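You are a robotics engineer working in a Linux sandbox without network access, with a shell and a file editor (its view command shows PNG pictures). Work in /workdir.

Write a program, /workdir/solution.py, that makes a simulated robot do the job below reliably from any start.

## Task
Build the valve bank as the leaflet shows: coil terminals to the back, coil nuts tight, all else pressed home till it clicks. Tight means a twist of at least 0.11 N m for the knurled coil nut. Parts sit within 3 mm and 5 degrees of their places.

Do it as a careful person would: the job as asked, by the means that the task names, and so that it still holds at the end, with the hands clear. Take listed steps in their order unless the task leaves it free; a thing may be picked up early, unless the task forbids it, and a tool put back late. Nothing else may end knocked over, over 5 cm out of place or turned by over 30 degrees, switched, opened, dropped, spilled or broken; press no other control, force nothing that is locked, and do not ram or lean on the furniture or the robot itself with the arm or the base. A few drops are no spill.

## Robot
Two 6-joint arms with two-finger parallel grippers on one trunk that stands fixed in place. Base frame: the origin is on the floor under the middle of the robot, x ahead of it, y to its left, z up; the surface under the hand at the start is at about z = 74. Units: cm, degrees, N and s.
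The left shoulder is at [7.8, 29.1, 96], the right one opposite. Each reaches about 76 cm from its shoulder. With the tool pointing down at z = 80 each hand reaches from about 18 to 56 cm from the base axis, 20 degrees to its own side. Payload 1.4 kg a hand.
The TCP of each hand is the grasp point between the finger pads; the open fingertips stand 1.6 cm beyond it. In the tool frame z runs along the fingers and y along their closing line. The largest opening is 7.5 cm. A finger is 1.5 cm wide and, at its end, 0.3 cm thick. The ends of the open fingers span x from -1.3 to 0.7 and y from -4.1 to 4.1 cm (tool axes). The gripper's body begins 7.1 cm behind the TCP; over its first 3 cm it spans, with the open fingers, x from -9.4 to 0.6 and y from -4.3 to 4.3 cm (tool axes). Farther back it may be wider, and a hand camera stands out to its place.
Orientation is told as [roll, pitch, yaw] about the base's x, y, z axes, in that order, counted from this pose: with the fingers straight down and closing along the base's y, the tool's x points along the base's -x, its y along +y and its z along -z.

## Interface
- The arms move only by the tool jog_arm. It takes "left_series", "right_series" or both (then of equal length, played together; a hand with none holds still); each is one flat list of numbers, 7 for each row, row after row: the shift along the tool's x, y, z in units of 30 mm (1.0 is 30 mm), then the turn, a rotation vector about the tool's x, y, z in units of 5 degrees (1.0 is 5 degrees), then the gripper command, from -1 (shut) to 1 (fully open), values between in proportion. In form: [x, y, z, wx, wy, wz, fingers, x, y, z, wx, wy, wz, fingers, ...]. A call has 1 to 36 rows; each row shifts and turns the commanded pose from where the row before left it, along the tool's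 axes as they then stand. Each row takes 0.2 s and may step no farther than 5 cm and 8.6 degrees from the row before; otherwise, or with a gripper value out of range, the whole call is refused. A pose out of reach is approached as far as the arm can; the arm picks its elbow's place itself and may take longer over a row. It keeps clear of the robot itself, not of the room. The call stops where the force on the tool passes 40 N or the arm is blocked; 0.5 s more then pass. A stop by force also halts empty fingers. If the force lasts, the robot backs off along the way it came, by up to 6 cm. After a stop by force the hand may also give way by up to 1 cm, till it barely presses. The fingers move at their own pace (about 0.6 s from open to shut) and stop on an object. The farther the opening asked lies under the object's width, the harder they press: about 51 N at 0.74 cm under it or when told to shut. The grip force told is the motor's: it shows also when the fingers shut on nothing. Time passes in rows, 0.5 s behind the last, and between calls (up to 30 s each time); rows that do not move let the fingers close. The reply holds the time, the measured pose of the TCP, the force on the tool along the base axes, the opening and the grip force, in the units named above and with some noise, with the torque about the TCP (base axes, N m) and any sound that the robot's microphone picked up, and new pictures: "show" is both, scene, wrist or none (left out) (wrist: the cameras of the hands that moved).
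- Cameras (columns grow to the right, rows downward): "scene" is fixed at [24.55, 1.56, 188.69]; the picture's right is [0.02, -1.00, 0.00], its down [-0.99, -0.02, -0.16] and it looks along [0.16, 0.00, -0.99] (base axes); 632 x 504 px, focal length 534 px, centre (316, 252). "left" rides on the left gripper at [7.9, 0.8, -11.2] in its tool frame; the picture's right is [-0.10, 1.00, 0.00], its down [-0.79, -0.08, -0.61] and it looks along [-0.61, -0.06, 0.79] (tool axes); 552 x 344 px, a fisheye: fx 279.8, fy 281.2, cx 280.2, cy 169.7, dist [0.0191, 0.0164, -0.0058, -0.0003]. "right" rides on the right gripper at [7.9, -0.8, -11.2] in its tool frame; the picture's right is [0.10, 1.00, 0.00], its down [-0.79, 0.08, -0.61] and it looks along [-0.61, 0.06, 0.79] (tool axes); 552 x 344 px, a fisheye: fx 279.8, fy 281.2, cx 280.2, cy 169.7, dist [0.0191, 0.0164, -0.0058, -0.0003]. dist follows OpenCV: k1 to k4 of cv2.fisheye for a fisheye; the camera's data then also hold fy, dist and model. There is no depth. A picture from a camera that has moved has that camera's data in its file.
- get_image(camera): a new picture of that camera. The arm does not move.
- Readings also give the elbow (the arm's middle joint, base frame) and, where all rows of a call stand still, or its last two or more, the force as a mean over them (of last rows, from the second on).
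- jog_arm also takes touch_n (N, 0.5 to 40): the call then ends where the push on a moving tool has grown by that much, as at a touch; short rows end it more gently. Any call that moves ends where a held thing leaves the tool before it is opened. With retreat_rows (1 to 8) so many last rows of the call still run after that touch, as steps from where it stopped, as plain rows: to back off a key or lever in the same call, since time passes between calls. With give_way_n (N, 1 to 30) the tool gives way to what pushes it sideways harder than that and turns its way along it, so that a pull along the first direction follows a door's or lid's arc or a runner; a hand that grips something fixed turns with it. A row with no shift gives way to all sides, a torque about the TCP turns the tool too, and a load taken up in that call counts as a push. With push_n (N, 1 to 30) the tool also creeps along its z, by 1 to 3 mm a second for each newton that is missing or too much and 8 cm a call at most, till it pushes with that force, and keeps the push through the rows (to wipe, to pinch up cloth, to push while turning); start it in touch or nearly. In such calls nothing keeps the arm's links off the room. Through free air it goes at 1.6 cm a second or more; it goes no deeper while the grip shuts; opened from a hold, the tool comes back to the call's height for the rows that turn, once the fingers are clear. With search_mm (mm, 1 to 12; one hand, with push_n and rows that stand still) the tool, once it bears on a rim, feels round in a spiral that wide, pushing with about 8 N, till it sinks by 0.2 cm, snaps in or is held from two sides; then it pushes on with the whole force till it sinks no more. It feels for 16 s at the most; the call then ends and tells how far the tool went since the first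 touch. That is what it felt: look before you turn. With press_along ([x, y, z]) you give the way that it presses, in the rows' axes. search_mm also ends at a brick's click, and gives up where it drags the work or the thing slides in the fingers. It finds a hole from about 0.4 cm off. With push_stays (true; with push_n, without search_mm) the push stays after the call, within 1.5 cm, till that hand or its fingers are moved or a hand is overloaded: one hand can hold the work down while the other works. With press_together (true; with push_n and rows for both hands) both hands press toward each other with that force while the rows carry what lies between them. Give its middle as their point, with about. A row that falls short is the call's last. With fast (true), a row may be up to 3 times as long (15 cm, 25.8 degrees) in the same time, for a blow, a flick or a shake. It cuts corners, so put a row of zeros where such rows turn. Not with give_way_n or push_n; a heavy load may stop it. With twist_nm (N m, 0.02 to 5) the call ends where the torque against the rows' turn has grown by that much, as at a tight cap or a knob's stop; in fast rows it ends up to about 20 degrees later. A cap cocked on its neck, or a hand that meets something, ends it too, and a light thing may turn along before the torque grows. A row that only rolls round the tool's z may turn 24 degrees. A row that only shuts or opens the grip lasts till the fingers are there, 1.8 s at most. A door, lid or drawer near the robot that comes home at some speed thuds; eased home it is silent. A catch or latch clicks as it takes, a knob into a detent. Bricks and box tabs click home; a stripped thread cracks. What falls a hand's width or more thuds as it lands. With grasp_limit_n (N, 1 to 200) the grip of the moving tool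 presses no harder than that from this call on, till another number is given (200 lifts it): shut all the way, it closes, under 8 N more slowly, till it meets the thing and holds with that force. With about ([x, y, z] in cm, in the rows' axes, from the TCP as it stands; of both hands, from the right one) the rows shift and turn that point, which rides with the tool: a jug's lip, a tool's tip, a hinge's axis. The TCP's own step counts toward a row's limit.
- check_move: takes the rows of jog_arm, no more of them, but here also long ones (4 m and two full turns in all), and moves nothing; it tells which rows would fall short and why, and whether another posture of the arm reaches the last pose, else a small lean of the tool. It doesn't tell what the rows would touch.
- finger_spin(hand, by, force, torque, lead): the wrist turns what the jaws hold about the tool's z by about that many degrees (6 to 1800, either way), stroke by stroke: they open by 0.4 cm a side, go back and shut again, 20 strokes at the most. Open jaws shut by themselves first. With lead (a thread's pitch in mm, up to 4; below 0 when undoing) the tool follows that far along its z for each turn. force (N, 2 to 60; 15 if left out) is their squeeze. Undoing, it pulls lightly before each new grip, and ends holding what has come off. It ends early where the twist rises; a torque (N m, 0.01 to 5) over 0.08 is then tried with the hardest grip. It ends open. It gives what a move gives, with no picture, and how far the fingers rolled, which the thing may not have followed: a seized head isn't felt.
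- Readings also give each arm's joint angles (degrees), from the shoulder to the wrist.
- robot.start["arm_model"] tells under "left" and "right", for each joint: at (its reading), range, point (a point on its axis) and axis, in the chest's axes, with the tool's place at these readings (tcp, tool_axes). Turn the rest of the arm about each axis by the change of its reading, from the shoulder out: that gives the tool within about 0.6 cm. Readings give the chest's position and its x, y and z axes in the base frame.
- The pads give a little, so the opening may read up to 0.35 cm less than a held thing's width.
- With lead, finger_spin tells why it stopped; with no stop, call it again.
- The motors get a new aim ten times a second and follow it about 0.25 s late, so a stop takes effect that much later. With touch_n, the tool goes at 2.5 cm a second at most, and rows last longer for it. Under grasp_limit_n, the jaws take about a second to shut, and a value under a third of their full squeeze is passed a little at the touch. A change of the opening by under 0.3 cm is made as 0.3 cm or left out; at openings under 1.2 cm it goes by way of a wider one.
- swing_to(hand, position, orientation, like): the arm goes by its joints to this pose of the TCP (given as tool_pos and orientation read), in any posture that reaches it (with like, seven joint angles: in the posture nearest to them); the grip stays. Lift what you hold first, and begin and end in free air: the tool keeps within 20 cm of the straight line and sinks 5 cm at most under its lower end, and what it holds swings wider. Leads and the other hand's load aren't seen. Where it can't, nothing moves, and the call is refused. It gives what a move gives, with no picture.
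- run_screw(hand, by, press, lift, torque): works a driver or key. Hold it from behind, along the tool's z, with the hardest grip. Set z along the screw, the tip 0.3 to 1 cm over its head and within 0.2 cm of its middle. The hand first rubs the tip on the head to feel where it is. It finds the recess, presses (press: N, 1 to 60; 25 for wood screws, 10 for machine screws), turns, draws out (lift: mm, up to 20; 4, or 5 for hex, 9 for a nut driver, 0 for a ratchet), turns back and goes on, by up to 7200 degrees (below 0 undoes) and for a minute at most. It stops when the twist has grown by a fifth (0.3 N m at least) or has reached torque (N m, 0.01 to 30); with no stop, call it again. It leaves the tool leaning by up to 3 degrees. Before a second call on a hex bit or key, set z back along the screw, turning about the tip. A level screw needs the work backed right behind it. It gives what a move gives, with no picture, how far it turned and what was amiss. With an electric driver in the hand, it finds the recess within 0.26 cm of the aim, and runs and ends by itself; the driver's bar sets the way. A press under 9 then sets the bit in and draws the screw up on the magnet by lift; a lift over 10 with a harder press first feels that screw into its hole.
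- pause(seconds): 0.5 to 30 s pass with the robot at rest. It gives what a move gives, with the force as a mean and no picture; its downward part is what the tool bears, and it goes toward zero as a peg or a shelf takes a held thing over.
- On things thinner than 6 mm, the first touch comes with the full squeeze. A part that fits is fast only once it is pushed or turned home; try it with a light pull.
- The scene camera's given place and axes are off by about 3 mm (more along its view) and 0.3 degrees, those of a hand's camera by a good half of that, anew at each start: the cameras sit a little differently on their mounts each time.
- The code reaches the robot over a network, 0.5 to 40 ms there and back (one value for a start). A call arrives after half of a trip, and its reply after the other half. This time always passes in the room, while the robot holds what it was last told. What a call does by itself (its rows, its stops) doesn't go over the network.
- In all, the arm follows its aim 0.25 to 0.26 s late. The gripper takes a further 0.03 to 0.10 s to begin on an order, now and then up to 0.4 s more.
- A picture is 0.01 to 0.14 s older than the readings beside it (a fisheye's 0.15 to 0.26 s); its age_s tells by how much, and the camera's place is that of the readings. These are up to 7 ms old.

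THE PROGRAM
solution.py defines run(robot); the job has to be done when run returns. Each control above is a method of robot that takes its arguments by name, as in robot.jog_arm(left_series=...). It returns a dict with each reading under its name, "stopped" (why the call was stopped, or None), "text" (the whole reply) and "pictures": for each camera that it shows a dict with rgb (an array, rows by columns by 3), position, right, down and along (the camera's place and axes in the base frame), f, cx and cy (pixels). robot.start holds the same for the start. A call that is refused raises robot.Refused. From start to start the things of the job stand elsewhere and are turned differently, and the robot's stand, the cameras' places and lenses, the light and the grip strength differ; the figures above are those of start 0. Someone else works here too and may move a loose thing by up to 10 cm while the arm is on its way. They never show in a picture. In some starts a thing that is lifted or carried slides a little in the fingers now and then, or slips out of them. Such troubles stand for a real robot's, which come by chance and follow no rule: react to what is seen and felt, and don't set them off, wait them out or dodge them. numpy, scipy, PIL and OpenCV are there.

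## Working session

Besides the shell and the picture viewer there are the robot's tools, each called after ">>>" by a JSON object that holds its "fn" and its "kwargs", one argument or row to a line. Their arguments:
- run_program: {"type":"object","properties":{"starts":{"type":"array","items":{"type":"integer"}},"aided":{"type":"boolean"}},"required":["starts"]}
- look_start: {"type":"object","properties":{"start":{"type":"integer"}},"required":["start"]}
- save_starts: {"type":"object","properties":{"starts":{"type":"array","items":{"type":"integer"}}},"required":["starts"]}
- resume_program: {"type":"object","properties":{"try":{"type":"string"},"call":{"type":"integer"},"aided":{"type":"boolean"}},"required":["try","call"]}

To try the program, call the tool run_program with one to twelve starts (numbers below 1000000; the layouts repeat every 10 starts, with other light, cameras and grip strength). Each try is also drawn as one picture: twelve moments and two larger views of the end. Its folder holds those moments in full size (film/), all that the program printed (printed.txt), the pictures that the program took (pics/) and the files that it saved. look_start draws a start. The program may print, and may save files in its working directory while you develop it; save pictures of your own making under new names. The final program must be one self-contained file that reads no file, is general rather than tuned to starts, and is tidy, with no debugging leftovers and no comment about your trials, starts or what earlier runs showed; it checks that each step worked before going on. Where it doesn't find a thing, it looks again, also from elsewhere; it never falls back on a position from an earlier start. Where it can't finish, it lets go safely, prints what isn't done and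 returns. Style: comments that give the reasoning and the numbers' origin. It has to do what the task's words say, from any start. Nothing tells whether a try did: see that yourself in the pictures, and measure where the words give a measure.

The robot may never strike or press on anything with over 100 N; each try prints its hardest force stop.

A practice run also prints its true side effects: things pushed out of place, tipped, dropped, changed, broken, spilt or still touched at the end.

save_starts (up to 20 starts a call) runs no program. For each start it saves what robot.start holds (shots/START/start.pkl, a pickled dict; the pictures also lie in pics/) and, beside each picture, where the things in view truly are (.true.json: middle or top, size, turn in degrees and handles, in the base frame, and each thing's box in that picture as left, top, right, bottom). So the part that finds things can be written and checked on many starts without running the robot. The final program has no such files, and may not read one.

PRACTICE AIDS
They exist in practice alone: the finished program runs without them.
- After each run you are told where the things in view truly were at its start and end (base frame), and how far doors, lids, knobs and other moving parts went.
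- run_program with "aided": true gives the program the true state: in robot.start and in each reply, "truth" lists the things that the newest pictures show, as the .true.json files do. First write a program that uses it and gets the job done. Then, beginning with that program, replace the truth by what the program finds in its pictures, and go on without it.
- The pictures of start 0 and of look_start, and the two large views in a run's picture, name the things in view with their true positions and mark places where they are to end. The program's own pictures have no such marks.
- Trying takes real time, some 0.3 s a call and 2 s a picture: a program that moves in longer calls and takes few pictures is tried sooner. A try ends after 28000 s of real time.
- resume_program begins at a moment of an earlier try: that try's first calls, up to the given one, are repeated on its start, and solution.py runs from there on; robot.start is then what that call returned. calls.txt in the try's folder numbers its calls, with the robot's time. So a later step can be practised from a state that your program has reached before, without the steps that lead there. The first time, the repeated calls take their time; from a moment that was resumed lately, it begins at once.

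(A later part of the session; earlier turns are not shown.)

```bash
cd /workdir; wc -l src/*.py; cat src/a_head.py src/b_shape.py
```

```text
    74 src/a_head.py
   182 src/b_shape.py
   258 src/c_see.py
   376 src/e_arm.py
    97 src/f_room.py
   245 src/g_plan.py
   430 src/h_hand.py
   270 src/i_job.py
  1932 total
"""Builds the valve bank of the leaflet with two soft arms and their hand cameras."""
import functools
import itertools

import cv2
import numpy as np
from scipy import fft, ndimage
from scipy.spatial import ConvexHull
from scipy.spatial.transform import Rotation

TABLE = 74.0                      # cm, the bench top (task sheet)
EX, EY, EZ = np.eye(3)


# ---------------------------------------------------------------- poses
# A pose is a 4 x 4 matrix in cm; angles are in degrees. Most helpers take stacks of them.

def turn(vector):
    vector = np.asarray(vector, float)
    flat = Rotation.from_rotvec(np.radians(vector.reshape(-1, 3))).as_matrix()
    return flat.reshape(vector.shape[:-1] + (3, 3))


def turn_of(matrix):
    return np.degrees(Rotation.from_matrix(matrix[..., :3, :3]).as_rotvec())


def pose(rotation=np.eye(3), place=(0, 0, 0)):
    rotation, place = np.asarray(rotation, float), np.asarray(place, float)
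    out = np.zeros(np.broadcast_shapes(rotation.shape[:-2], place.shape[:-1]) + (4, 4))
    out[..., :3, :3], out[..., :3, 3], out[..., 3, 3] = rotation, place, 1
    return out


def shift(*xyz):
    return pose(place=xyz[0] if len(xyz) == 1 else xyz)


def spin(axis, angle):
    return pose(turn(np.multiply.outer(angle, axis)))


def inverse(m):
    back = np.swapaxes(m[..., :3, :3], -1, -2)
    return pose(back, -(back @ m[..., :3, 3:])[..., 0])


def carry(m, points):
    """Points of a pose's own frame, in the outer frame."""
    points = np.asarray(points, float)
    return points @ np.swapaxes(m[..., :3, :3], -1, -2) + (m[..., None, :3, 3] if m.ndim > 2 else m[:3, 3])


def gap(a, b):
    """Shift and turn, in the outer axes, that lead from pose a to pose b."""
    return np.r_[b[:3, 3] - a[:3, 3], turn_of(b[:3, :3] @ a[:3, :3].T)]


def moved(m, step):
    """The pose after such a shift and turn."""
    return pose(turn(step[3:]) @ m[:3, :3], m[:3, 3] + step[:3])


def unit(v):
    return v / np.maximum(np.linalg.norm(v, axis=-1, keepdims=True), 1e-9)


def norm(v):
    return np.linalg.norm(v, axis=-1)


class Snag(Exception):
    """A step did not work out; the caller looks again and tries anew."""



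# ---------------------------------------------------------------- shapes
# Typical RGB of each material beside the bench's, and how much its log brightness varies with light and gloss.
PAINTS = {"bench": (149, 165, 177, 0.2), "black": (52, 53, 54, 0.42), "hole": (28, 28, 28, 0.65),
          "grey": (92, 93, 94, 0.3), "white": (220, 219, 215, 0.25), "cream": (188, 185, 176, 0.33),
          "steel": (150, 151, 152, 0.48), "brass": (132, 111, 58, 0.42), "blue": (60, 95, 162, 0.28),
          "green": (68, 148, 93, 0.28), "yellow": (228, 186, 66, 0.24), "orange": (220, 122, 76, 0.26),
          "red": (160, 55, 52, 0.28), "paper": (172, 171, 168, 0.15)}
PAINT = {name: k for k, name in enumerate(PAINTS)}
COLOUR = np.log(np.array([p[:3] for p in PAINTS.values()], np.float32) + 25)
SIDES = [(0, 1, 2), (4, 6, 5), (0, 4, 1), (2, 3, 6), (0, 2, 4), (1, 5, 3)]
RIMS = np.array([(a, a | bit) for a in range(8) for bit in (1, 2, 4) if not a & bit])


def wedge(paint, *levels):
    """A six-sided block between two rectangles, each given as (x range, y range, z)."""
    return paint, np.array([(x, y, z) for xs, ys, z in levels for y in sorted(ys) for x in sorted(xs)], float)


def box(paint, xs, ys, zs):
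    return wedge(paint, (xs, ys, zs[0]), (xs, ys, zs[1]))


def peg(paint, radius, zs, x=0.0, y=0.0):
    return paint, np.array([x, y, radius, *zs], float)


def both(half):
    return -half, half


class Solid:
    """A rigid shape of blocks and upright cylinders."""

    def __init__(self, *pieces):
        blocks, pegs = [[p for p in pieces if p[1].ndim == n] for n in (2, 1)]
        self.paints = np.array([PAINT[p[0]] for p in blocks + pegs])
        self.corners = np.array([p[1] for p in blocks]).reshape(-1, 8, 3)
        self.pegs = np.array([p[1] for p in pegs]).reshape(-1, 5)
        a, b, c = np.moveaxis(self.corners[:, SIDES], 2, 0)
        self.normals = unit(np.cross(c - a, b - a)).reshape(-1, 3)
        self.offsets = (self.normals * a.reshape(-1, 3)).sum(axis=1)
        self.points = np.vstack([self.outline(np.array([99.0, 0, 0]), 0.25)[0], self.corners.reshape(-1, 3)])
        self.middle = (self.points.min(axis=0) + self.points.max(axis=0)) / 2
        self.radius = norm(self.points - self.middle).max() + 0.05

    def cast(self, eyes, rays):
        """Distance to each ray's first hit (inf for none), the paint there and a number for the face."""
        eyes, rays = np.atleast_2d(eyes), np.where(np.abs(rays) < 1e-7, 1e-7, rays)
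        rate = (rays @ self.normals.T).reshape(len(rays), -1, 6) + 1e-12
        reach = (self.offsets - eyes @ self.normals.T).reshape(len(eyes), -1, 6) / rate
        entry = np.where(rate < 0, reach, -np.inf)
        near, face, far = entry.max(axis=2), entry.argmax(axis=2), np.where(rate > 0, reach, np.inf).min(axis=2)
        off, flat = eyes[:, None, :2] - self.pegs[:, :2], (rays[:, :2] ** 2).sum(axis=1)[:, None]
        along = off[..., 0] * rays[:, :1] + off[..., 1] * rays[:, 1:2]
        square = along ** 2 - flat * ((off ** 2).sum(axis=2) - self.pegs[:, 2] ** 2)
        root = np.sqrt(np.maximum(square, 0))
        low, high = [(self.pegs[:, k] - eyes[:, 2:]) / rays[:, 2:] for k in (3, 4)]
        mantle, lid = np.where(square > 0, (-along - root) / flat, np.inf), np.minimum(low, high)
        near, face = np.hstack([near, np.maximum(mantle, lid)]), np.hstack([face, mantle > lid])
        far = np.hstack([far, np.minimum((root - along) / flat, np.maximum(low, high))])
        near[(near > far) | (near < 0)] = np.inf
        piece, ray = near.argmin(axis=1), np.arange(len(rays))
        return near[ray, piece], self.paints[piece], face[ray, piece]

    def outline(self, eye, step):
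        """Points and directions along all edges, and along the cylinders' contours as seen from the eye."""
        ends, points, ways = [self.corners[:, RIMS].reshape(-1, 2, 3)], [], []
        for x, y, radius, low, high in self.pegs:
            angle = np.linspace(0, 2 * np.pi, max(8, int(2 * np.pi * radius / step)), endpoint=False) + 0.1
            ring = np.column_stack([np.cos(angle), np.sin(angle), 0 * angle])
            for z in (low, high) if high - low > 0.05 else (high,):
                points.append(ring * radius + [x, y, z])
                ways.append(np.cross(EZ, ring))
            spread = np.arccos(radius / max(np.hypot(eye[0] - x, eye[1] - y), radius))
            angles = np.arctan2(eye[1] - y, eye[0] - x) + np.array([spread, -spread])
            ends.append([[(x + radius * np.cos(a), y + radius * np.sin(a), z) for z in (low, high)] for a in angles])
        ends = np.vstack(ends)
        span = ends[:, 1] - ends[:, 0]
        counts = np.where(norm(span) < 0.12, 0, np.maximum(norm(span) // step, 1)).astype(int)
        line = np.repeat(np.arange(len(ends)), counts)
        share = (np.arange(len(line)) - (np.cumsum(counts) - counts)[line] + 0.5) / counts[line]
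        return np.vstack(points + [ends[line, 0] + span[line] * share[:, None]]), np.vstack(ways + [unit(span[line])])


def trace(things, eye, rays):
    """As Solid.cast, for a list of (solid, pose) and rays from one eye; the bench lies behind it all."""
    best, paints, faces = np.full(len(rays), np.inf), np.zeros(len(rays), int), np.full(len(rays), -1)
    for solid, place in things:
        to = carry(place, solid.middle) - eye
        close = np.flatnonzero(to @ to - (rays @ to) ** 2 < solid.radius ** 2)
        for some in np.array_split(close, len(close) // 4000 + 1) if len(close) else []:
            far, paint, face = solid.cast(carry(inverse(place), eye), rays[some] @ place[:3, :3])
            wins = far < best[some]
            best[some[wins]], paints[some[wins]], faces[some[wins]] = far[wins], paint[wins], face[wins]
    return best, paints, faces


# All sizes were measured by fitting these shapes to close-up pictures. Each frame is that of the finished
# bank: x to the back, y to the left, z up from the thing's underside.
DECK, PIN, END_PORT = 3.6, 0.8, (2.38, 14.78)                # the manifold's top, its pins, its end ports
BODY, TUBE, TIP, FRONT_PORT = 2.8, 2.4, 6.0, -2.7            # a valve's top, its tube's place and tip, its port
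COIL, NUT = 2.6, 1.2                                         # heights
COLOURS = ["blue", "green", "yellow", "orange", "black"]     # the stations from the left, as the leaflet shows
STATIONS = [9.6, 4.8, 0.0, -4.8, -9.6]


def manifold_shape():
    pieces = [box("white", both(4.54), both(12.32), (0.6, DECK)), box("black", both(5.01), both(19.93), (0.1, 0.6))]
    for side in (1, -1):
        pieces.append(box("grey", both(4.73), (side * 12.32, side * 17.54), (0.6, DECK + 0.02)))
        for x in both(END_PORT[0]):
            pieces += [peg("steel", 0.5, (0.6, 0.75), x * 1.6, side * 18.8), peg("brass", 0.82, (DECK, DECK + 0.03), x, side * END_PORT[1]),
                       peg("hole", 0.5, (DECK, DECK + 0.035), x, side * END_PORT[1])]
    for paint, y in zip(COLOURS, STATIONS):
        pieces += [peg("black", 0.34, (DECK, DECK + 0.01), x - 0.05, y) for x in (-1, 0, 1)]
        pieces += [peg("steel", 0.4, (DECK, DECK + PIN), -2.34, y), peg("steel", 0.25, (DECK, DECK + 0.66), 2.05, y),
                   box(paint, (-4.55, -3.95), (y - 1.4, y + 1.4), (DECK - 2.21, DECK + 0.01))]
    return Solid(*pieces)


def valve_shape(paint):
    ports = [peg(ring, radius, (BODY, BODY + rise), x) for x in (FRONT_PORT, -0.8)
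             for ring, radius, rise in (("white", 0.67, 0.01), ("hole", 0.39, 0.02))]
    return Solid(box("black", both(3.8), both(1.1), (0, 0.9)), box(paint, both(3.8), both(1.1), (0.9, BODY)),
                 box(paint, (0.47, 1.0), both(1.08), (BODY, 3.1)), peg("steel", 0.39, (BODY, 5.3), TUBE),
                 peg("steel", 0.36, (5.3, TIP), TUBE), *ports)


def turned_shape(*steps):
    """A stack of cylinders, each given as paint, radius and the height of its top."""
    return Solid(*[peg(paint, radius, (low, high)) for (paint, radius, high), low in zip(steps, [0] + [s[2] for s in steps])])


def finger_shape(width):
    """The two wedge fingers at an opening, in the tool's frame."""
    # Place along z, the far edge's x, and the thickness; the camera's side is flat, at x = 0.63.
    levels = [(-6.3, -6.0, 2.4), (-5.11, -4.87, 2.3), (-1.1, -2.52, 0.67), (1.46, -0.63, 0.245)]
    return Solid(*[wedge("black", *[((x, 0.63), (side * width / 2, side * (width / 2 + thick)), z) for z, x, thick in pair])
                   for side in (1, -1) for pair in zip(levels, levels[1:])])


RAIL = Solid(box("black", (-9.4, 1.2), both(5.0), (-12.0, -6.3)))


class Kind:
    """A kind of thing: its shape, its most telling paint, and its poses at rest with its middle over the origin.

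    downs are the ways, in its own frame, that may point down; the first few (usual) are the common ones.
    """

    def __init__(self, name, paint, solid, downs=(-EZ,), usual=1, round_=False):
        self.name, self.paint, self.solid, self.usual, self.round = name, paint, solid, usual, round_
        self.downs, self.rests, self.bulk = unit(np.array(downs, float)), [], ConvexHull(solid.points).volume
        for down in self.downs:
            axis = np.cross(EZ, down) if abs(down[2]) < 0.999 else EX
            rest = spin(unit(axis), np.degrees(np.arccos(-down[2])))
            middle, low = carry(rest, solid.middle), carry(rest, solid.points)[:, 2].min()
            self.rests.append(shift(-middle[0], -middle[1], -low) @ rest)


PLATFORM = Kind("platform", "black", Solid(box("black", (-9.0, 16.3), both(44.0), (TABLE, 85.5))))     # the robot's own
MANIFOLD = Kind("manifold", "white", manifold_shape())
RACK = Kind("rack", "white", Solid(box("white", both(4.35), both(7.5), (0, 2.0)),
                                   *[peg("grey", 0.4, (2.0, 2.01), x, y) for x in both(2.68) for y in (-5.25, 0, 5.25)]))
LEAFLET = Kind("leaflet", "paper", Solid(wedge("paper", ((0, 0.4), both(20.8), 0), ((15.0, 15.4), both(20.8), 26.2))))
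VALVES = [Kind(c + " valve", c, valve_shape(c), [-EZ, EY, -EY, EX, -EX, (-3.2, 0, 5.85)], 3) for c in COLOURS[:4]]
PLATE = Kind("plate", "black", Solid(box("black", both(3.8), both(1.1), (0, 1.78)),
                                     box("white", (-3.45, -2.62), both(0.81), (1.78, 1.79))), [-EZ, EY, -EY, EZ, EX, -EX])
COIL_KIND = Kind("coil", "black", Solid(box("black", both(1.3), both(1.07), (0.03, 2.55)), peg("hole", 0.47, (2.55, 2.56)),
                                        peg("hole", 0.47, (0.02, 0.03)), box("white", (1.3, 2.08), both(0.76), (0.8, 2.54)),
                                        *[box("brass", (2.08, 2.68), (y - 0.05, y + 0.05), (1.35, 1.87)) for y in both(0.4)]),
                 [-EZ, EY, -EY, EZ, -EX])
NUT_KIND = Kind("nut", "hole", Solid(peg("steel", 1.0, (0, NUT)), peg("hole", 0.41, (-0.01, NUT + 0.01))), [-EZ, EX], round_=True)
STOPPER = Kind("stopper", "red", turned_shape(("steel", 0.28, 1.08), ("red", 0.63, 2.8)), [EX, EZ], round_=True)
SILENCER = Kind("silencer", "cream", turned_shape(("steel", 0.39, 1.25), ("blue", 0.84, 1.76), ("cream", 0.86, 4.6)),
                [EX, EZ], round_=True)
NIPPLE = Kind("nipple", "brass", turned_shape(("steel", 0.39, 1.3), ("brass", 0.85, 3.05), ("brass", 0.51, 3.75),
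                                              ("brass", 0.38, 4.15), ("brass", 0.47, 4.85)), [EX], round_=True)
GAUGE = Kind("gauge", "white", turned_shape(("steel", 0.39, 2.25), ("black", 1.95, 4.17), ("white", 1.78, 4.18)),
             [-EZ, (2.25, 0, -1.56), EX, EZ], 2, round_=True)
```

```bash
cd /workdir; cat src/e_arm.py
```

```text
# ---------------------------------------------------------------- the arms
# Link lengths, from robot.start["arm_model"]: the shoulder is 2 cm off the first joint's axis,
# then come the upper arm, the cranked forearm, the wrist link and the TCP, 4.41 cm off the roll axis.
SHOULDER, UPPER, FORE, WRIST = 2.0, 26.4, np.array([24.5, 6.0]), 7.4
TCP = pose([[0, 0, 1], [0, 1, 0], [-1, 0, 0]], [16.63, 0, -4.41])
DOWN = pose(np.diag([-1.0, 1.0, -1.0]))             # the tool pose that reads [0, 0, 0]
JOINTS = [0, 1, 3, 4, 5, 6]                         # the third of the seven readings is a dummy
# Degrees by which each joint stops short of its aim (friction), and its droop, as the readings show them.
STICK = np.array([0.25, 1.35, 0.95, 0.75, 0.78, 0.82])
DROOP = np.array([0.0, 0.25, 0.2, 0.0, 0.0, 0.0])
# Share of that lag by which a link trails its own motor, as the hand camera shows it; of any more lag, FLEX.
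GIVE, FLEX = np.array([0.50, 0.06, 0.05, 0.18, 0.25, 0.52]), 0.08
# A pulse of one row starts to move a wrist joint at this many degrees, and moves it by this share of the rest.
PULSE_START, PULSE_GAIN = np.array([1.6, 1.25, 1.15]), np.array([0.68, 0.45, 0.45])
SPRING = np.array([80.0, 80, 80, 11, 10, 7])              # N m per radian that the aim leads, from the force readings
PARK = np.array([95.0, -5.0, 105.0, 75.0, 0.0, 0.0])   # pointing sideways, out of the scene camera's way


class Arm:
    """One arm: kinematics, moves that allow for friction, and a running estimate of its true pose.

    Joint angles are kept with the signs of the right arm and with the wrist's 90 degrees taken off.
    """

    def __init__(self, robot, side):
        self.robot, self.side = robot, side
        model, chest = robot.start["arm_model"][side], np.array(robot.start["chest position"])
        mirror = np.sign(model["axis"][0][2])
        self.signs = np.array([mirror, 1, 1, 1, -mirror, mirror])
        self.zero = np.array([0, 0, 0, 0, 90.0, 0])
        self.limits = np.sort((np.array(model["range"])[JOINTS].T - self.zero) * self.signs, axis=0)
        self.base = chest + [model["point"][0][0], model["point"][0][1], model["point"][1][2]]
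        self.outward = np.sign(self.base[1])
        self.grip, self.q, self.heard, self.halted = 1.0, None, "", ""
        self.fits = [] #DEBUG
        self.edges = np.array([-STICK, STICK]) - DROOP          # how far the aim must lead to move a joint either way
        self.pulses = np.array([PULSE_START, PULSE_START])
        # Unknowns of the true pose and their spread: 6 joint offsets, sag of three joints, GIVE's error,
        # the shoulder's place, the camera's mount, and a remainder that holds only near the last look.
        self.spread = np.r_[1.0, 1.0, 1.5, 2.0, 1.5, 3.0, [0.08, 0.15, 0.5], [0.15, 0.04, 0.04, 0.1, 0.15, 0.15],
                            [0.6] * 3, [0.15] * 3, [0.2] * 3, [0.12] * 3, [0.25] * 3]
        self.errors, self.doubt = np.zeros(len(self.spread)), np.diag(self.spread ** 2)
        self.note(robot.start)
        self.aim = self.q.copy()
        self.aim_pose = self.read.copy()
        self.mount = inverse(self.read) @ Picture(robot.start["pictures"][side]).pose

    def frames(self, q):
        """Poses of the six joints and of the TCP."""
        q = np.asarray(q, float)
        out = [shift(self.base) @ spin(EZ, q[..., 0])]
        for link, axis, angle in (((SHOULDER, 0, 0), EY, q[..., 1]), ((0, 0, UPPER), EY, q[..., 2] - 90),
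                                  ((FORE[0], 0, FORE[1]), EY, q[..., 3]), ((WRIST, 0, 0), EZ, q[..., 4]),
                                  ((0, 0, 0), EX, q[..., 5])):
            out.append(out[-1] @ pose(turn(np.multiply.outer(angle, axis)), link))
        return out + [out[-1] @ TCP]

    def forward(self, q):
        return self.frames(q)[-1]

    def jacobian(self, q):
        """cm and degrees at the TCP for each degree of each joint."""
        frames = np.array(self.frames(q))
        axes = frames[np.arange(6), :3, [2, 1, 1, 1, 2, 0]]
        return np.vstack([np.radians(np.cross(axes, frames[6, :3, 3] - frames[:6, :3, 3])).T, axes.T])

    def solve(self, tool):
        """Joint angles (elbow up) for TCP poses; NaN where the arm is too short."""
        hand = tool @ inverse(TCP)
        wrist = hand[..., :3, 3] - self.base
        q1 = np.degrees(np.arctan2(wrist[..., 1], wrist[..., 0]))
        r = turn(np.multiply.outer(-q1, EZ)) @ hand[..., :3, :3]
        pitch = np.arctan2(-r[..., 2, 0], r[..., 0, 0])
        q5 = np.degrees(np.arcsin(np.clip(r[..., 1, 0], -1, 1)))
        q6 = np.degrees(np.arctan2(-r[..., 1, 2], r[..., 1, 1]))
        out = norm(wrist[..., :2]) - SHOULDER - WRIST * np.cos(pitch)
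        up = wrist[..., 2] + WRIST * np.sin(pitch)
        fore, crank = norm(FORE), np.arctan2(FORE[0], FORE[1])
        cosine = (out ** 2 + up ** 2 - UPPER ** 2 - fore ** 2) / (2 * UPPER * fore)
        bend = np.arccos(np.where(np.abs(cosine) < 1, cosine, np.nan))
        q2 = np.degrees(np.arctan2(out, up) - np.arctan2(fore * np.sin(bend), UPPER + fore * np.cos(bend)))
        q3 = np.degrees(bend - crank) + 90
        return np.stack([q1, q2, q3, np.degrees(pitch) - q2 - q3 + 90, q5, q6], axis=-1)

    def room(self, q):
        """Degrees left to the nearest joint limit; the elbow's is where it is nearly straight."""
        low = np.maximum(self.limits[0], [-125, -30, 20, -88, -70, -118])
        high = np.minimum(self.limits[1], [125, 118, 150, 88, 70, 118])
        return np.nan_to_num(np.minimum(q - low, high - q), nan=-99).min(axis=-1)

    # -- the true pose

    def bias(self, q, errors):
        """What the links' angles have beyond the readings; the sag grows with each joint's lever."""
        reach = np.radians(np.cumsum(q[..., 1:4], axis=-1))
        lever = np.stack([9 * np.sin(reach[..., 0]) + 5 * np.sin(reach[..., 1]), 5 * np.sin(reach[..., 1]),
                          np.sin(reach[..., 2])], axis=-1)
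        out = np.broadcast_to(errors[:6], q.shape).copy()
        out[..., 1:4] += (errors[6:9] + [0.06, 0.1, 0.5]) * lever
        return out

    def true_pose(self, q, lag=0.0, errors=None):
        e = self.errors if errors is None else errors
        play = np.clip(lag, -1.4 * STICK, 1.4 * STICK)
        tool = self.forward(q + self.bias(q, e) + (GIVE + e[9:15]) * play + FLEX * (lag - play))
        return pose(turn(e[27:30]) @ tool[..., :3, :3], tool[..., :3, 3] + e[15:18] + e[24:27])

    def lens(self, errors=None):
        """The camera in the tool's frame."""
        return moved(self.mount, (self.errors if errors is None else errors)[18:24])

    @property
    def tool(self):
        return self.true_pose(self.q, self.q - self.aim)

    def joints_for(self, tool):
        """The readings at which the tool truly has this pose."""
        e = self.errors
        links = self.solve(pose(turn(-e[27:30]) @ tool[..., :3, :3], tool[..., :3, 3] - e[15:18] - e[24:27]))
        return links - self.bias(links - self.bias(links, e), e)

    def observe(self, picture, things, others, centre, slack, guess=(0, 0, 0), carried=False, least=0.35):
        """Fits things in a picture, and shares what is amiss between the arm's unknowns and their own slack.

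        This is a Kalman update. It gives the fit, whose motion then leads to the things' true poses, or None.
        """
        tool = self.tool

        def seen(e):
            now = self.true_pose(self.q, self.q - self.aim, e)
            motion = picture.pose @ inverse(now @ self.lens(e)) @ (now @ inverse(tool) if carried else np.eye(4))
            return gap(shift(centre), motion @ shift(centre))

        picture.pose = tool @ self.lens()
        slope = np.array([seen(self.errors + 1e-3 * d) for d in np.eye(len(self.errors))]).T / 1e-3
        doubt = slope @ self.doubt @ slope.T + slack
        reach = np.clip(2.5 * np.sqrt(np.trace(doubt[:3, :3])) * picture.focal[0] / norm(centre - picture.pose[:3, 3]), 5, 44)
        size = max(solid.radius for solid, _ in things)
        fit, ray = None, unit(centre - picture.pose[:3, 3])
        # Distance shows only as size, so a poor fit is tried again from nearer and from farther.
        for depth in (0, -0.9, 0.9):
            if fit is None or fit.share < 0.55:
                again = Fit(picture, things, others, centre, doubt, 7 if np.any(guess) else reach, np.clip(size, 2, 5), guess + depth * ray)
                fit = again if fit is None or again.share > fit.share + 0.08 else fit
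        log('      obs',len(things),round(size,1),'reach',round(reach),'share',round(fit.share,2),fit.count,getattr(fit,'step',None)); self.fits.append(fit) #DEBUG
        if fit.share < least or fit.count < 20:
            return None
        gain = self.doubt @ slope.T @ np.linalg.inv(doubt)
        self.errors = self.errors + gain @ fit.step
        self.doubt = self.doubt - gain @ (doubt - np.linalg.inv(np.linalg.inv(doubt) + fit.weight)) @ gain.T
        before, picture.pose = picture.pose, self.tool @ self.lens()
        fit.motion = picture.pose @ inverse(before) @ fit.motion
        return fit

    def note(self, reply):
        """Takes in a reply's readings."""
        self.reply, side = reply, self.side
        self.width = reply[side + "_grip_width"]
        self.heard += " ".join(line for line in reply["text"].splitlines() if line.startswith("heard"))
        if extra(reply) and self.q is not None: log('   !!',extra(reply)) #DEBUG
        rotation = Rotation.from_euler("xyz", reply[side + "_orientation"], degrees=True).as_matrix()
        self.read = pose(rotation, reply[side + "_tool_pos"]) @ DOWN
        q = (np.array(reply[side + "_joint angles"])[JOINTS] - self.zero) * self.signs
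        # The joints are told to 0.1 degree only; the pose, told to 0.1 mm, refines them.
        slope, trust = self.jacobian(q), np.diag([9.0, 9, 9, 1, 1, 1])
        q = q + np.linalg.solve(slope.T @ trust @ slope + np.eye(6), slope.T @ trust @ gap(self.forward(q), self.read))
        if self.q is not None:
            # The remainder fades over some 20 degrees of joint travel.
            keep = np.ones(len(self.errors))
            keep[24:] = np.exp(-norm(q - self.q) / 20)
            self.errors = self.errors * keep
            self.doubt = self.doubt * np.outer(keep, keep) + np.diag(self.spread ** 2 * (1 - keep ** 2))
        self.q = q

    # -- moving

    def send(self, aims, grip=None, rest=0, **options):
        """Plays joint aims as rows, then rest rows that stand still."""
        self.grip = self.grip if grip is None else grip
        rows, poses = [], [self.aim_pose]
        for tool in list(self.forward(np.array(aims))) if len(aims) else []:
            step = inverse(poses[-1]) @ tool
            rows.append(np.r_[step[:3, 3] / 3, turn_of(step) / 5, self.grip])
            poses.append(tool)
        rows += [np.r_[np.zeros(6), self.grip]] * rest
        poses += poses[-1:] * rest
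        for first in range(0, len(rows), 36):
            series = [round(float(v), 5) for row in rows[first:first + 36] for v in row]
            self.note(self.robot.jog_arm(**{self.side + "_series": series}, **options))
            text = self.reply["text"]
            self.halted = self.reply["stopped"] or ("short" if "commanded pose is now" in text or "out of reach" in text else "")
            if self.halted or "push_n" in options:
                return self.reset_aim()
            self.aim_pose = poses[min(first + 36, len(rows))]
            self.aim = self.solve(self.aim_pose)

    def reset_aim(self):
        """Sets the commanded pose anew, by a swing to where the tool already is.

        A stop or a push leaves that pose unknown, and over some hundred rows it drifts by millimetres.
        """
        aim = self.forward(self.slack())
        angles = Rotation.from_matrix((aim @ DOWN)[:3, :3]).as_euler("xyz", degrees=True)
        try:
            self.note(self.robot.swing_to(hand=self.side, position=aim[:3, 3].tolist(), orientation=angles.tolist(),
                                          like=self.reply[self.side + "_joint angles"]))
        except self.robot.Refused:
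            log('   REFUSED swing') #DEBUG
            aim = self.read if self.halted else self.aim_pose
        self.aim_pose, self.aim = aim, self.solve(aim)

    def follow(self, path, speed=4.0, push=0.0, **options):
        """Runs through joint postures, leading each joint by its friction. speed is in cm a row, push in N downward."""
        aims, q, lead = [], self.q, np.clip(self.aim - self.q, *self.edges)
        for goal in path:
            probe = self.forward(np.linspace(q, goal, 7))
            length = 6 * max(norm(np.diff(probe[:, :3, 3], axis=0)).max() / speed,
                             norm(turn_of(inverse(probe[:-1]) @ probe[1:])).max() / min(2 * speed, 7.0))
            count = max(1, int(np.ceil(length)))
            # A joint that hardly has to move is left as it is.
            lead = np.where(np.abs(goal - q) > 0.1, self.lead(goal - q), lead)
            aims += list(np.linspace(q, goal, count + 1)[1:] + lead + self.springs(goal, push, np.zeros(3)))
            q, way = goal, goal - q
        self.send(self.paced(aims), **options)
        if not self.halted and not push:
            # The lag scatters from move to move, so the rule follows it only slowly.
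            self.edges += 0.12 * (self.aim - self.q - self.edges) * np.array([way < -0.3, way > 0.3])
            self.edges = np.clip(self.edges, *np.array([[-2 * STICK, 0.3 * STICK], [-0.3 * STICK, 2 * STICK]]) - DROOP)

    def lead(self, way):
        return np.where(way > 0, self.edges[1], self.edges[0])

    def paced(self, aims):
        """The aims within the joints' ranges and split into steps that a row may take."""
        out = [self.aim]
        for aim in np.clip(aims, np.maximum(self.limits[0] + 0.5, [-180, -90, 16, -90, -90, -180]), self.limits[1] - 0.5):
            step = gap(*self.forward(np.array([out[-1], aim])))
            count = int(max(norm(step[:3]) / 4.7, norm(step[3:]) / 8.1)) + 1
            out += list(np.linspace(out[-1], aim, count + 1)[1:])
        return out[1:]

    def line(self, goal, step=1.0):
        """Joint postures along the straight line to a true TCP pose."""
        start = self.true_pose(self.q)
        way = gap(start, goal)
        count = int(max(norm(way[:3]) / step, norm(way[3:]) / (8 * step))) + 1
        path = self.joints_for(np.array([moved(start, way * k / count) for k in range(1, count + 1)]))
        if self.room(path).min() < -3:
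            raise Snag("out of reach")
        return path

    def slope_at(self, point, q=None):
        """As jacobian, for a point that rides with the tool."""
        q = self.q if q is None else q
        slope = self.jacobian(q)
        slope[:3] += np.radians(np.cross(slope[3:].T, self.true_pose(q)[:3, :3] @ point)).T
        return slope

    def springs(self, q, force, point):
        """The lag at which the motors push a point that rides with the tool down with so many N."""
        return np.degrees(-force * np.degrees(self.slope_at(point, q)[2]) / 100 / SPRING) if force else np.zeros(6)

    def slack(self):
        """The aim midway between the friction's edges, at which the aim's own scatter stirs no joint."""
        return self.q + self.edges.mean(axis=0)

    def over(self, goal, point, height):
        """The pose from which the shoulder alone swings a point of the tool down by height cm to the goal."""
        q = self.joints_for(goal)
        if self.room(q) < -3:
            raise Snag("out of reach")
        return self.true_pose(q + np.eye(6)[1] * height / self.slope_at(point, q)[2, 1])

    def raised(self, tool, height):
        """The pose so much higher: straight up, or as the shoulder lifts it where the arm is too short for that."""
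        straight = shift(0, 0, height) @ tool
        if self.room(self.joints_for(straight)) > min(8, self.room(self.joints_for(tool)) - 2):
            return straight
        return self.over(tool, np.zeros(3), height)

    def poise(self, goal, point, height, level, within, twist):
        """Stops height cm (give or take level) above a goal, where the shoulder alone swings a point onto its place.

        The big joints stick and jump by millimetres, so the last of the miss is taken out with pulses of the wrist.
        twist is the turn about the vertical, in degrees, that does no harm. Tells whether the hand had to move.
        """
        over = self.over(goal, point, max(height, 0.5))
        trust, runs = np.diag(np.array([within, within, np.inf, 2.0, 2.0, twist]) ** -2.0), 0
        for k in range(12):
            slope = self.slope_at(point)
            miss = gap(self.true_pose(self.q) @ shift(point), goal @ shift(point))
            high, arc = -miss[2] - height, slope[:, 1] / slope[2, 1]
            miss, wrist = miss - arc * miss[2], slope[:, 3:] - np.outer(arc, slope[2, 3:])
            log('      poise',high+height,miss,self.aim-self.q) #DEBUG
            aside = norm(miss[:2]) > within * (1 + k // 4 / 3) or abs(miss[5]) > twist
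            if runs < 3 and (abs(high) > 2.5 or norm(miss[:2]) > 0.8 or norm(miss[3:5]) > 3 + runs):
                runs += 1
                self.follow(self.line(over), 1.0, rest=3)
            elif high < -level or high > level and not aside:
                self.lower(high, point)
                self.relax()
            elif aside:
                self.pulse(np.linalg.solve(wrist.T @ trust @ wrist + 0.3 * np.eye(3), wrist.T @ trust @ miss))
            else:
                break
            if self.halted:
                raise Snag("the arm was stopped")
        return k > 0

    def pulse(self, step):
        """Moves the wrist joints a little by a brief kick of their aims, and learns how hard a kick each needs."""
        step = np.clip(step, -1.3, 1.3) * (np.abs(step) > 0.06)
        way, before = ((step > 0).astype(int), np.arange(3)), self.q
        kick = np.sign(step) * self.pulses[way] + step / PULSE_GAIN
        self.send(self.paced([self.slack() + np.r_[0, 0, 0, kick], self.slack() + np.r_[0, 0, 0, step]]))
        short = np.sign(step) * (step - (self.q - before)[3:])
        self.pulses[way] = np.clip(self.pulses[way] + 0.55 * short, 0.7, 3.2)
        log('      pulse',step,self.q-before,self.pulses.ravel()) #DEBUG

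    def lower(self, depth, point):
        """Swings down by the shoulder alone; what the tool meets stops it softly, at about 3 N for each cm too many."""
        step = depth / -self.slope_at(point)[2, 1]
        aims = np.tile(self.slack(), (int(abs(depth) / 0.6) + 2, 1))
        aims[:, 1] = self.q[1] + self.lead(step)[1] + np.linspace(0, step, len(aims))
        b=self.q #DEBUG
        self.send(self.paced(aims), rest=1)
        log('      lower',depth,step,self.q-b,self.edges[:,1]) #DEBUG

    def relax(self):
        """Takes all push off, so that nothing jumps when the hand lets go; a loaded arm springs back in stages."""
        for _ in range(3):
            before = self.q
            self.send(self.paced([self.slack()]))
            if np.abs(self.q - before).max() < 0.3:
                break

    def pressing(self, force, point):
        """The aim that pushes a point that rides with the tool down with so many N."""
        lag = self.springs(self.q, force, point)
        return self.q + lag + np.where(np.abs(lag) > 0.2, self.lead(lag), 0)

    def press(self, point, forces):
        """Pushes down harder step by step, till something clicks home or the arm can give no more."""
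        for force in forces:
            if self.clicked() or self.width < 0.3 and self.thing:
                break
            if force <= 24:
                self.send(self.paced([self.pressing(force, point)]), rest=1)
            else:
                # Beyond some 25 N the arm counts itself as blocked, unless it is told to push.
                self.send([], rest=12, push_n=force, press_along=(-self.tool[2, :3]).tolist())
            log('      press',force,carry(self.tool,point),self.reply[self.side+'_ft_force'],self.width,self.heard,self.halted) #DEBUG
            if self.halted and self.thing:
                break

    def clicked(self):
        return "snap" in self.heard or "click" in self.heard

    def open(self, width):
        self.send([], grip=min(width / 3.75 - 1, 1.0), rest=3)

    def shut(self, force=200):
        self.send([], grip=-1.0, rest=3, grasp_limit_n=force)

    def look(self):
        """A picture at rest, with the best estimate of the camera's pose."""
        self.reset_aim()
        self.send([], rest=1, show="wrist")
        pictures = self.reply["pictures"] or self.robot.get_image(camera=self.side)["pictures"]
        # Even at rest, the play in the joints lets the remainder drift a little from look to look.
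        self.doubt[24:, 24:] += np.diag((0.15 * self.spread[24:]) ** 2)
        picture = Picture(pictures[self.side], self.tool @ self.lens())
        self.fits=[]; REC.append(dict(tag=TAG[0],t=self.reply['time'],side=self.side,held=getattr(self,'held',None),pic=small(pictures[self.side]),pose=picture.pose,tool=self.tool,q=self.q,aim=self.aim,width=self.width,truth=self.reply.get('truth'),fits=self.fits,errors=self.errors)); log('    look',len(REC)-1,TAG[0],self.reply['time']) #DEBUG
        return picture
```

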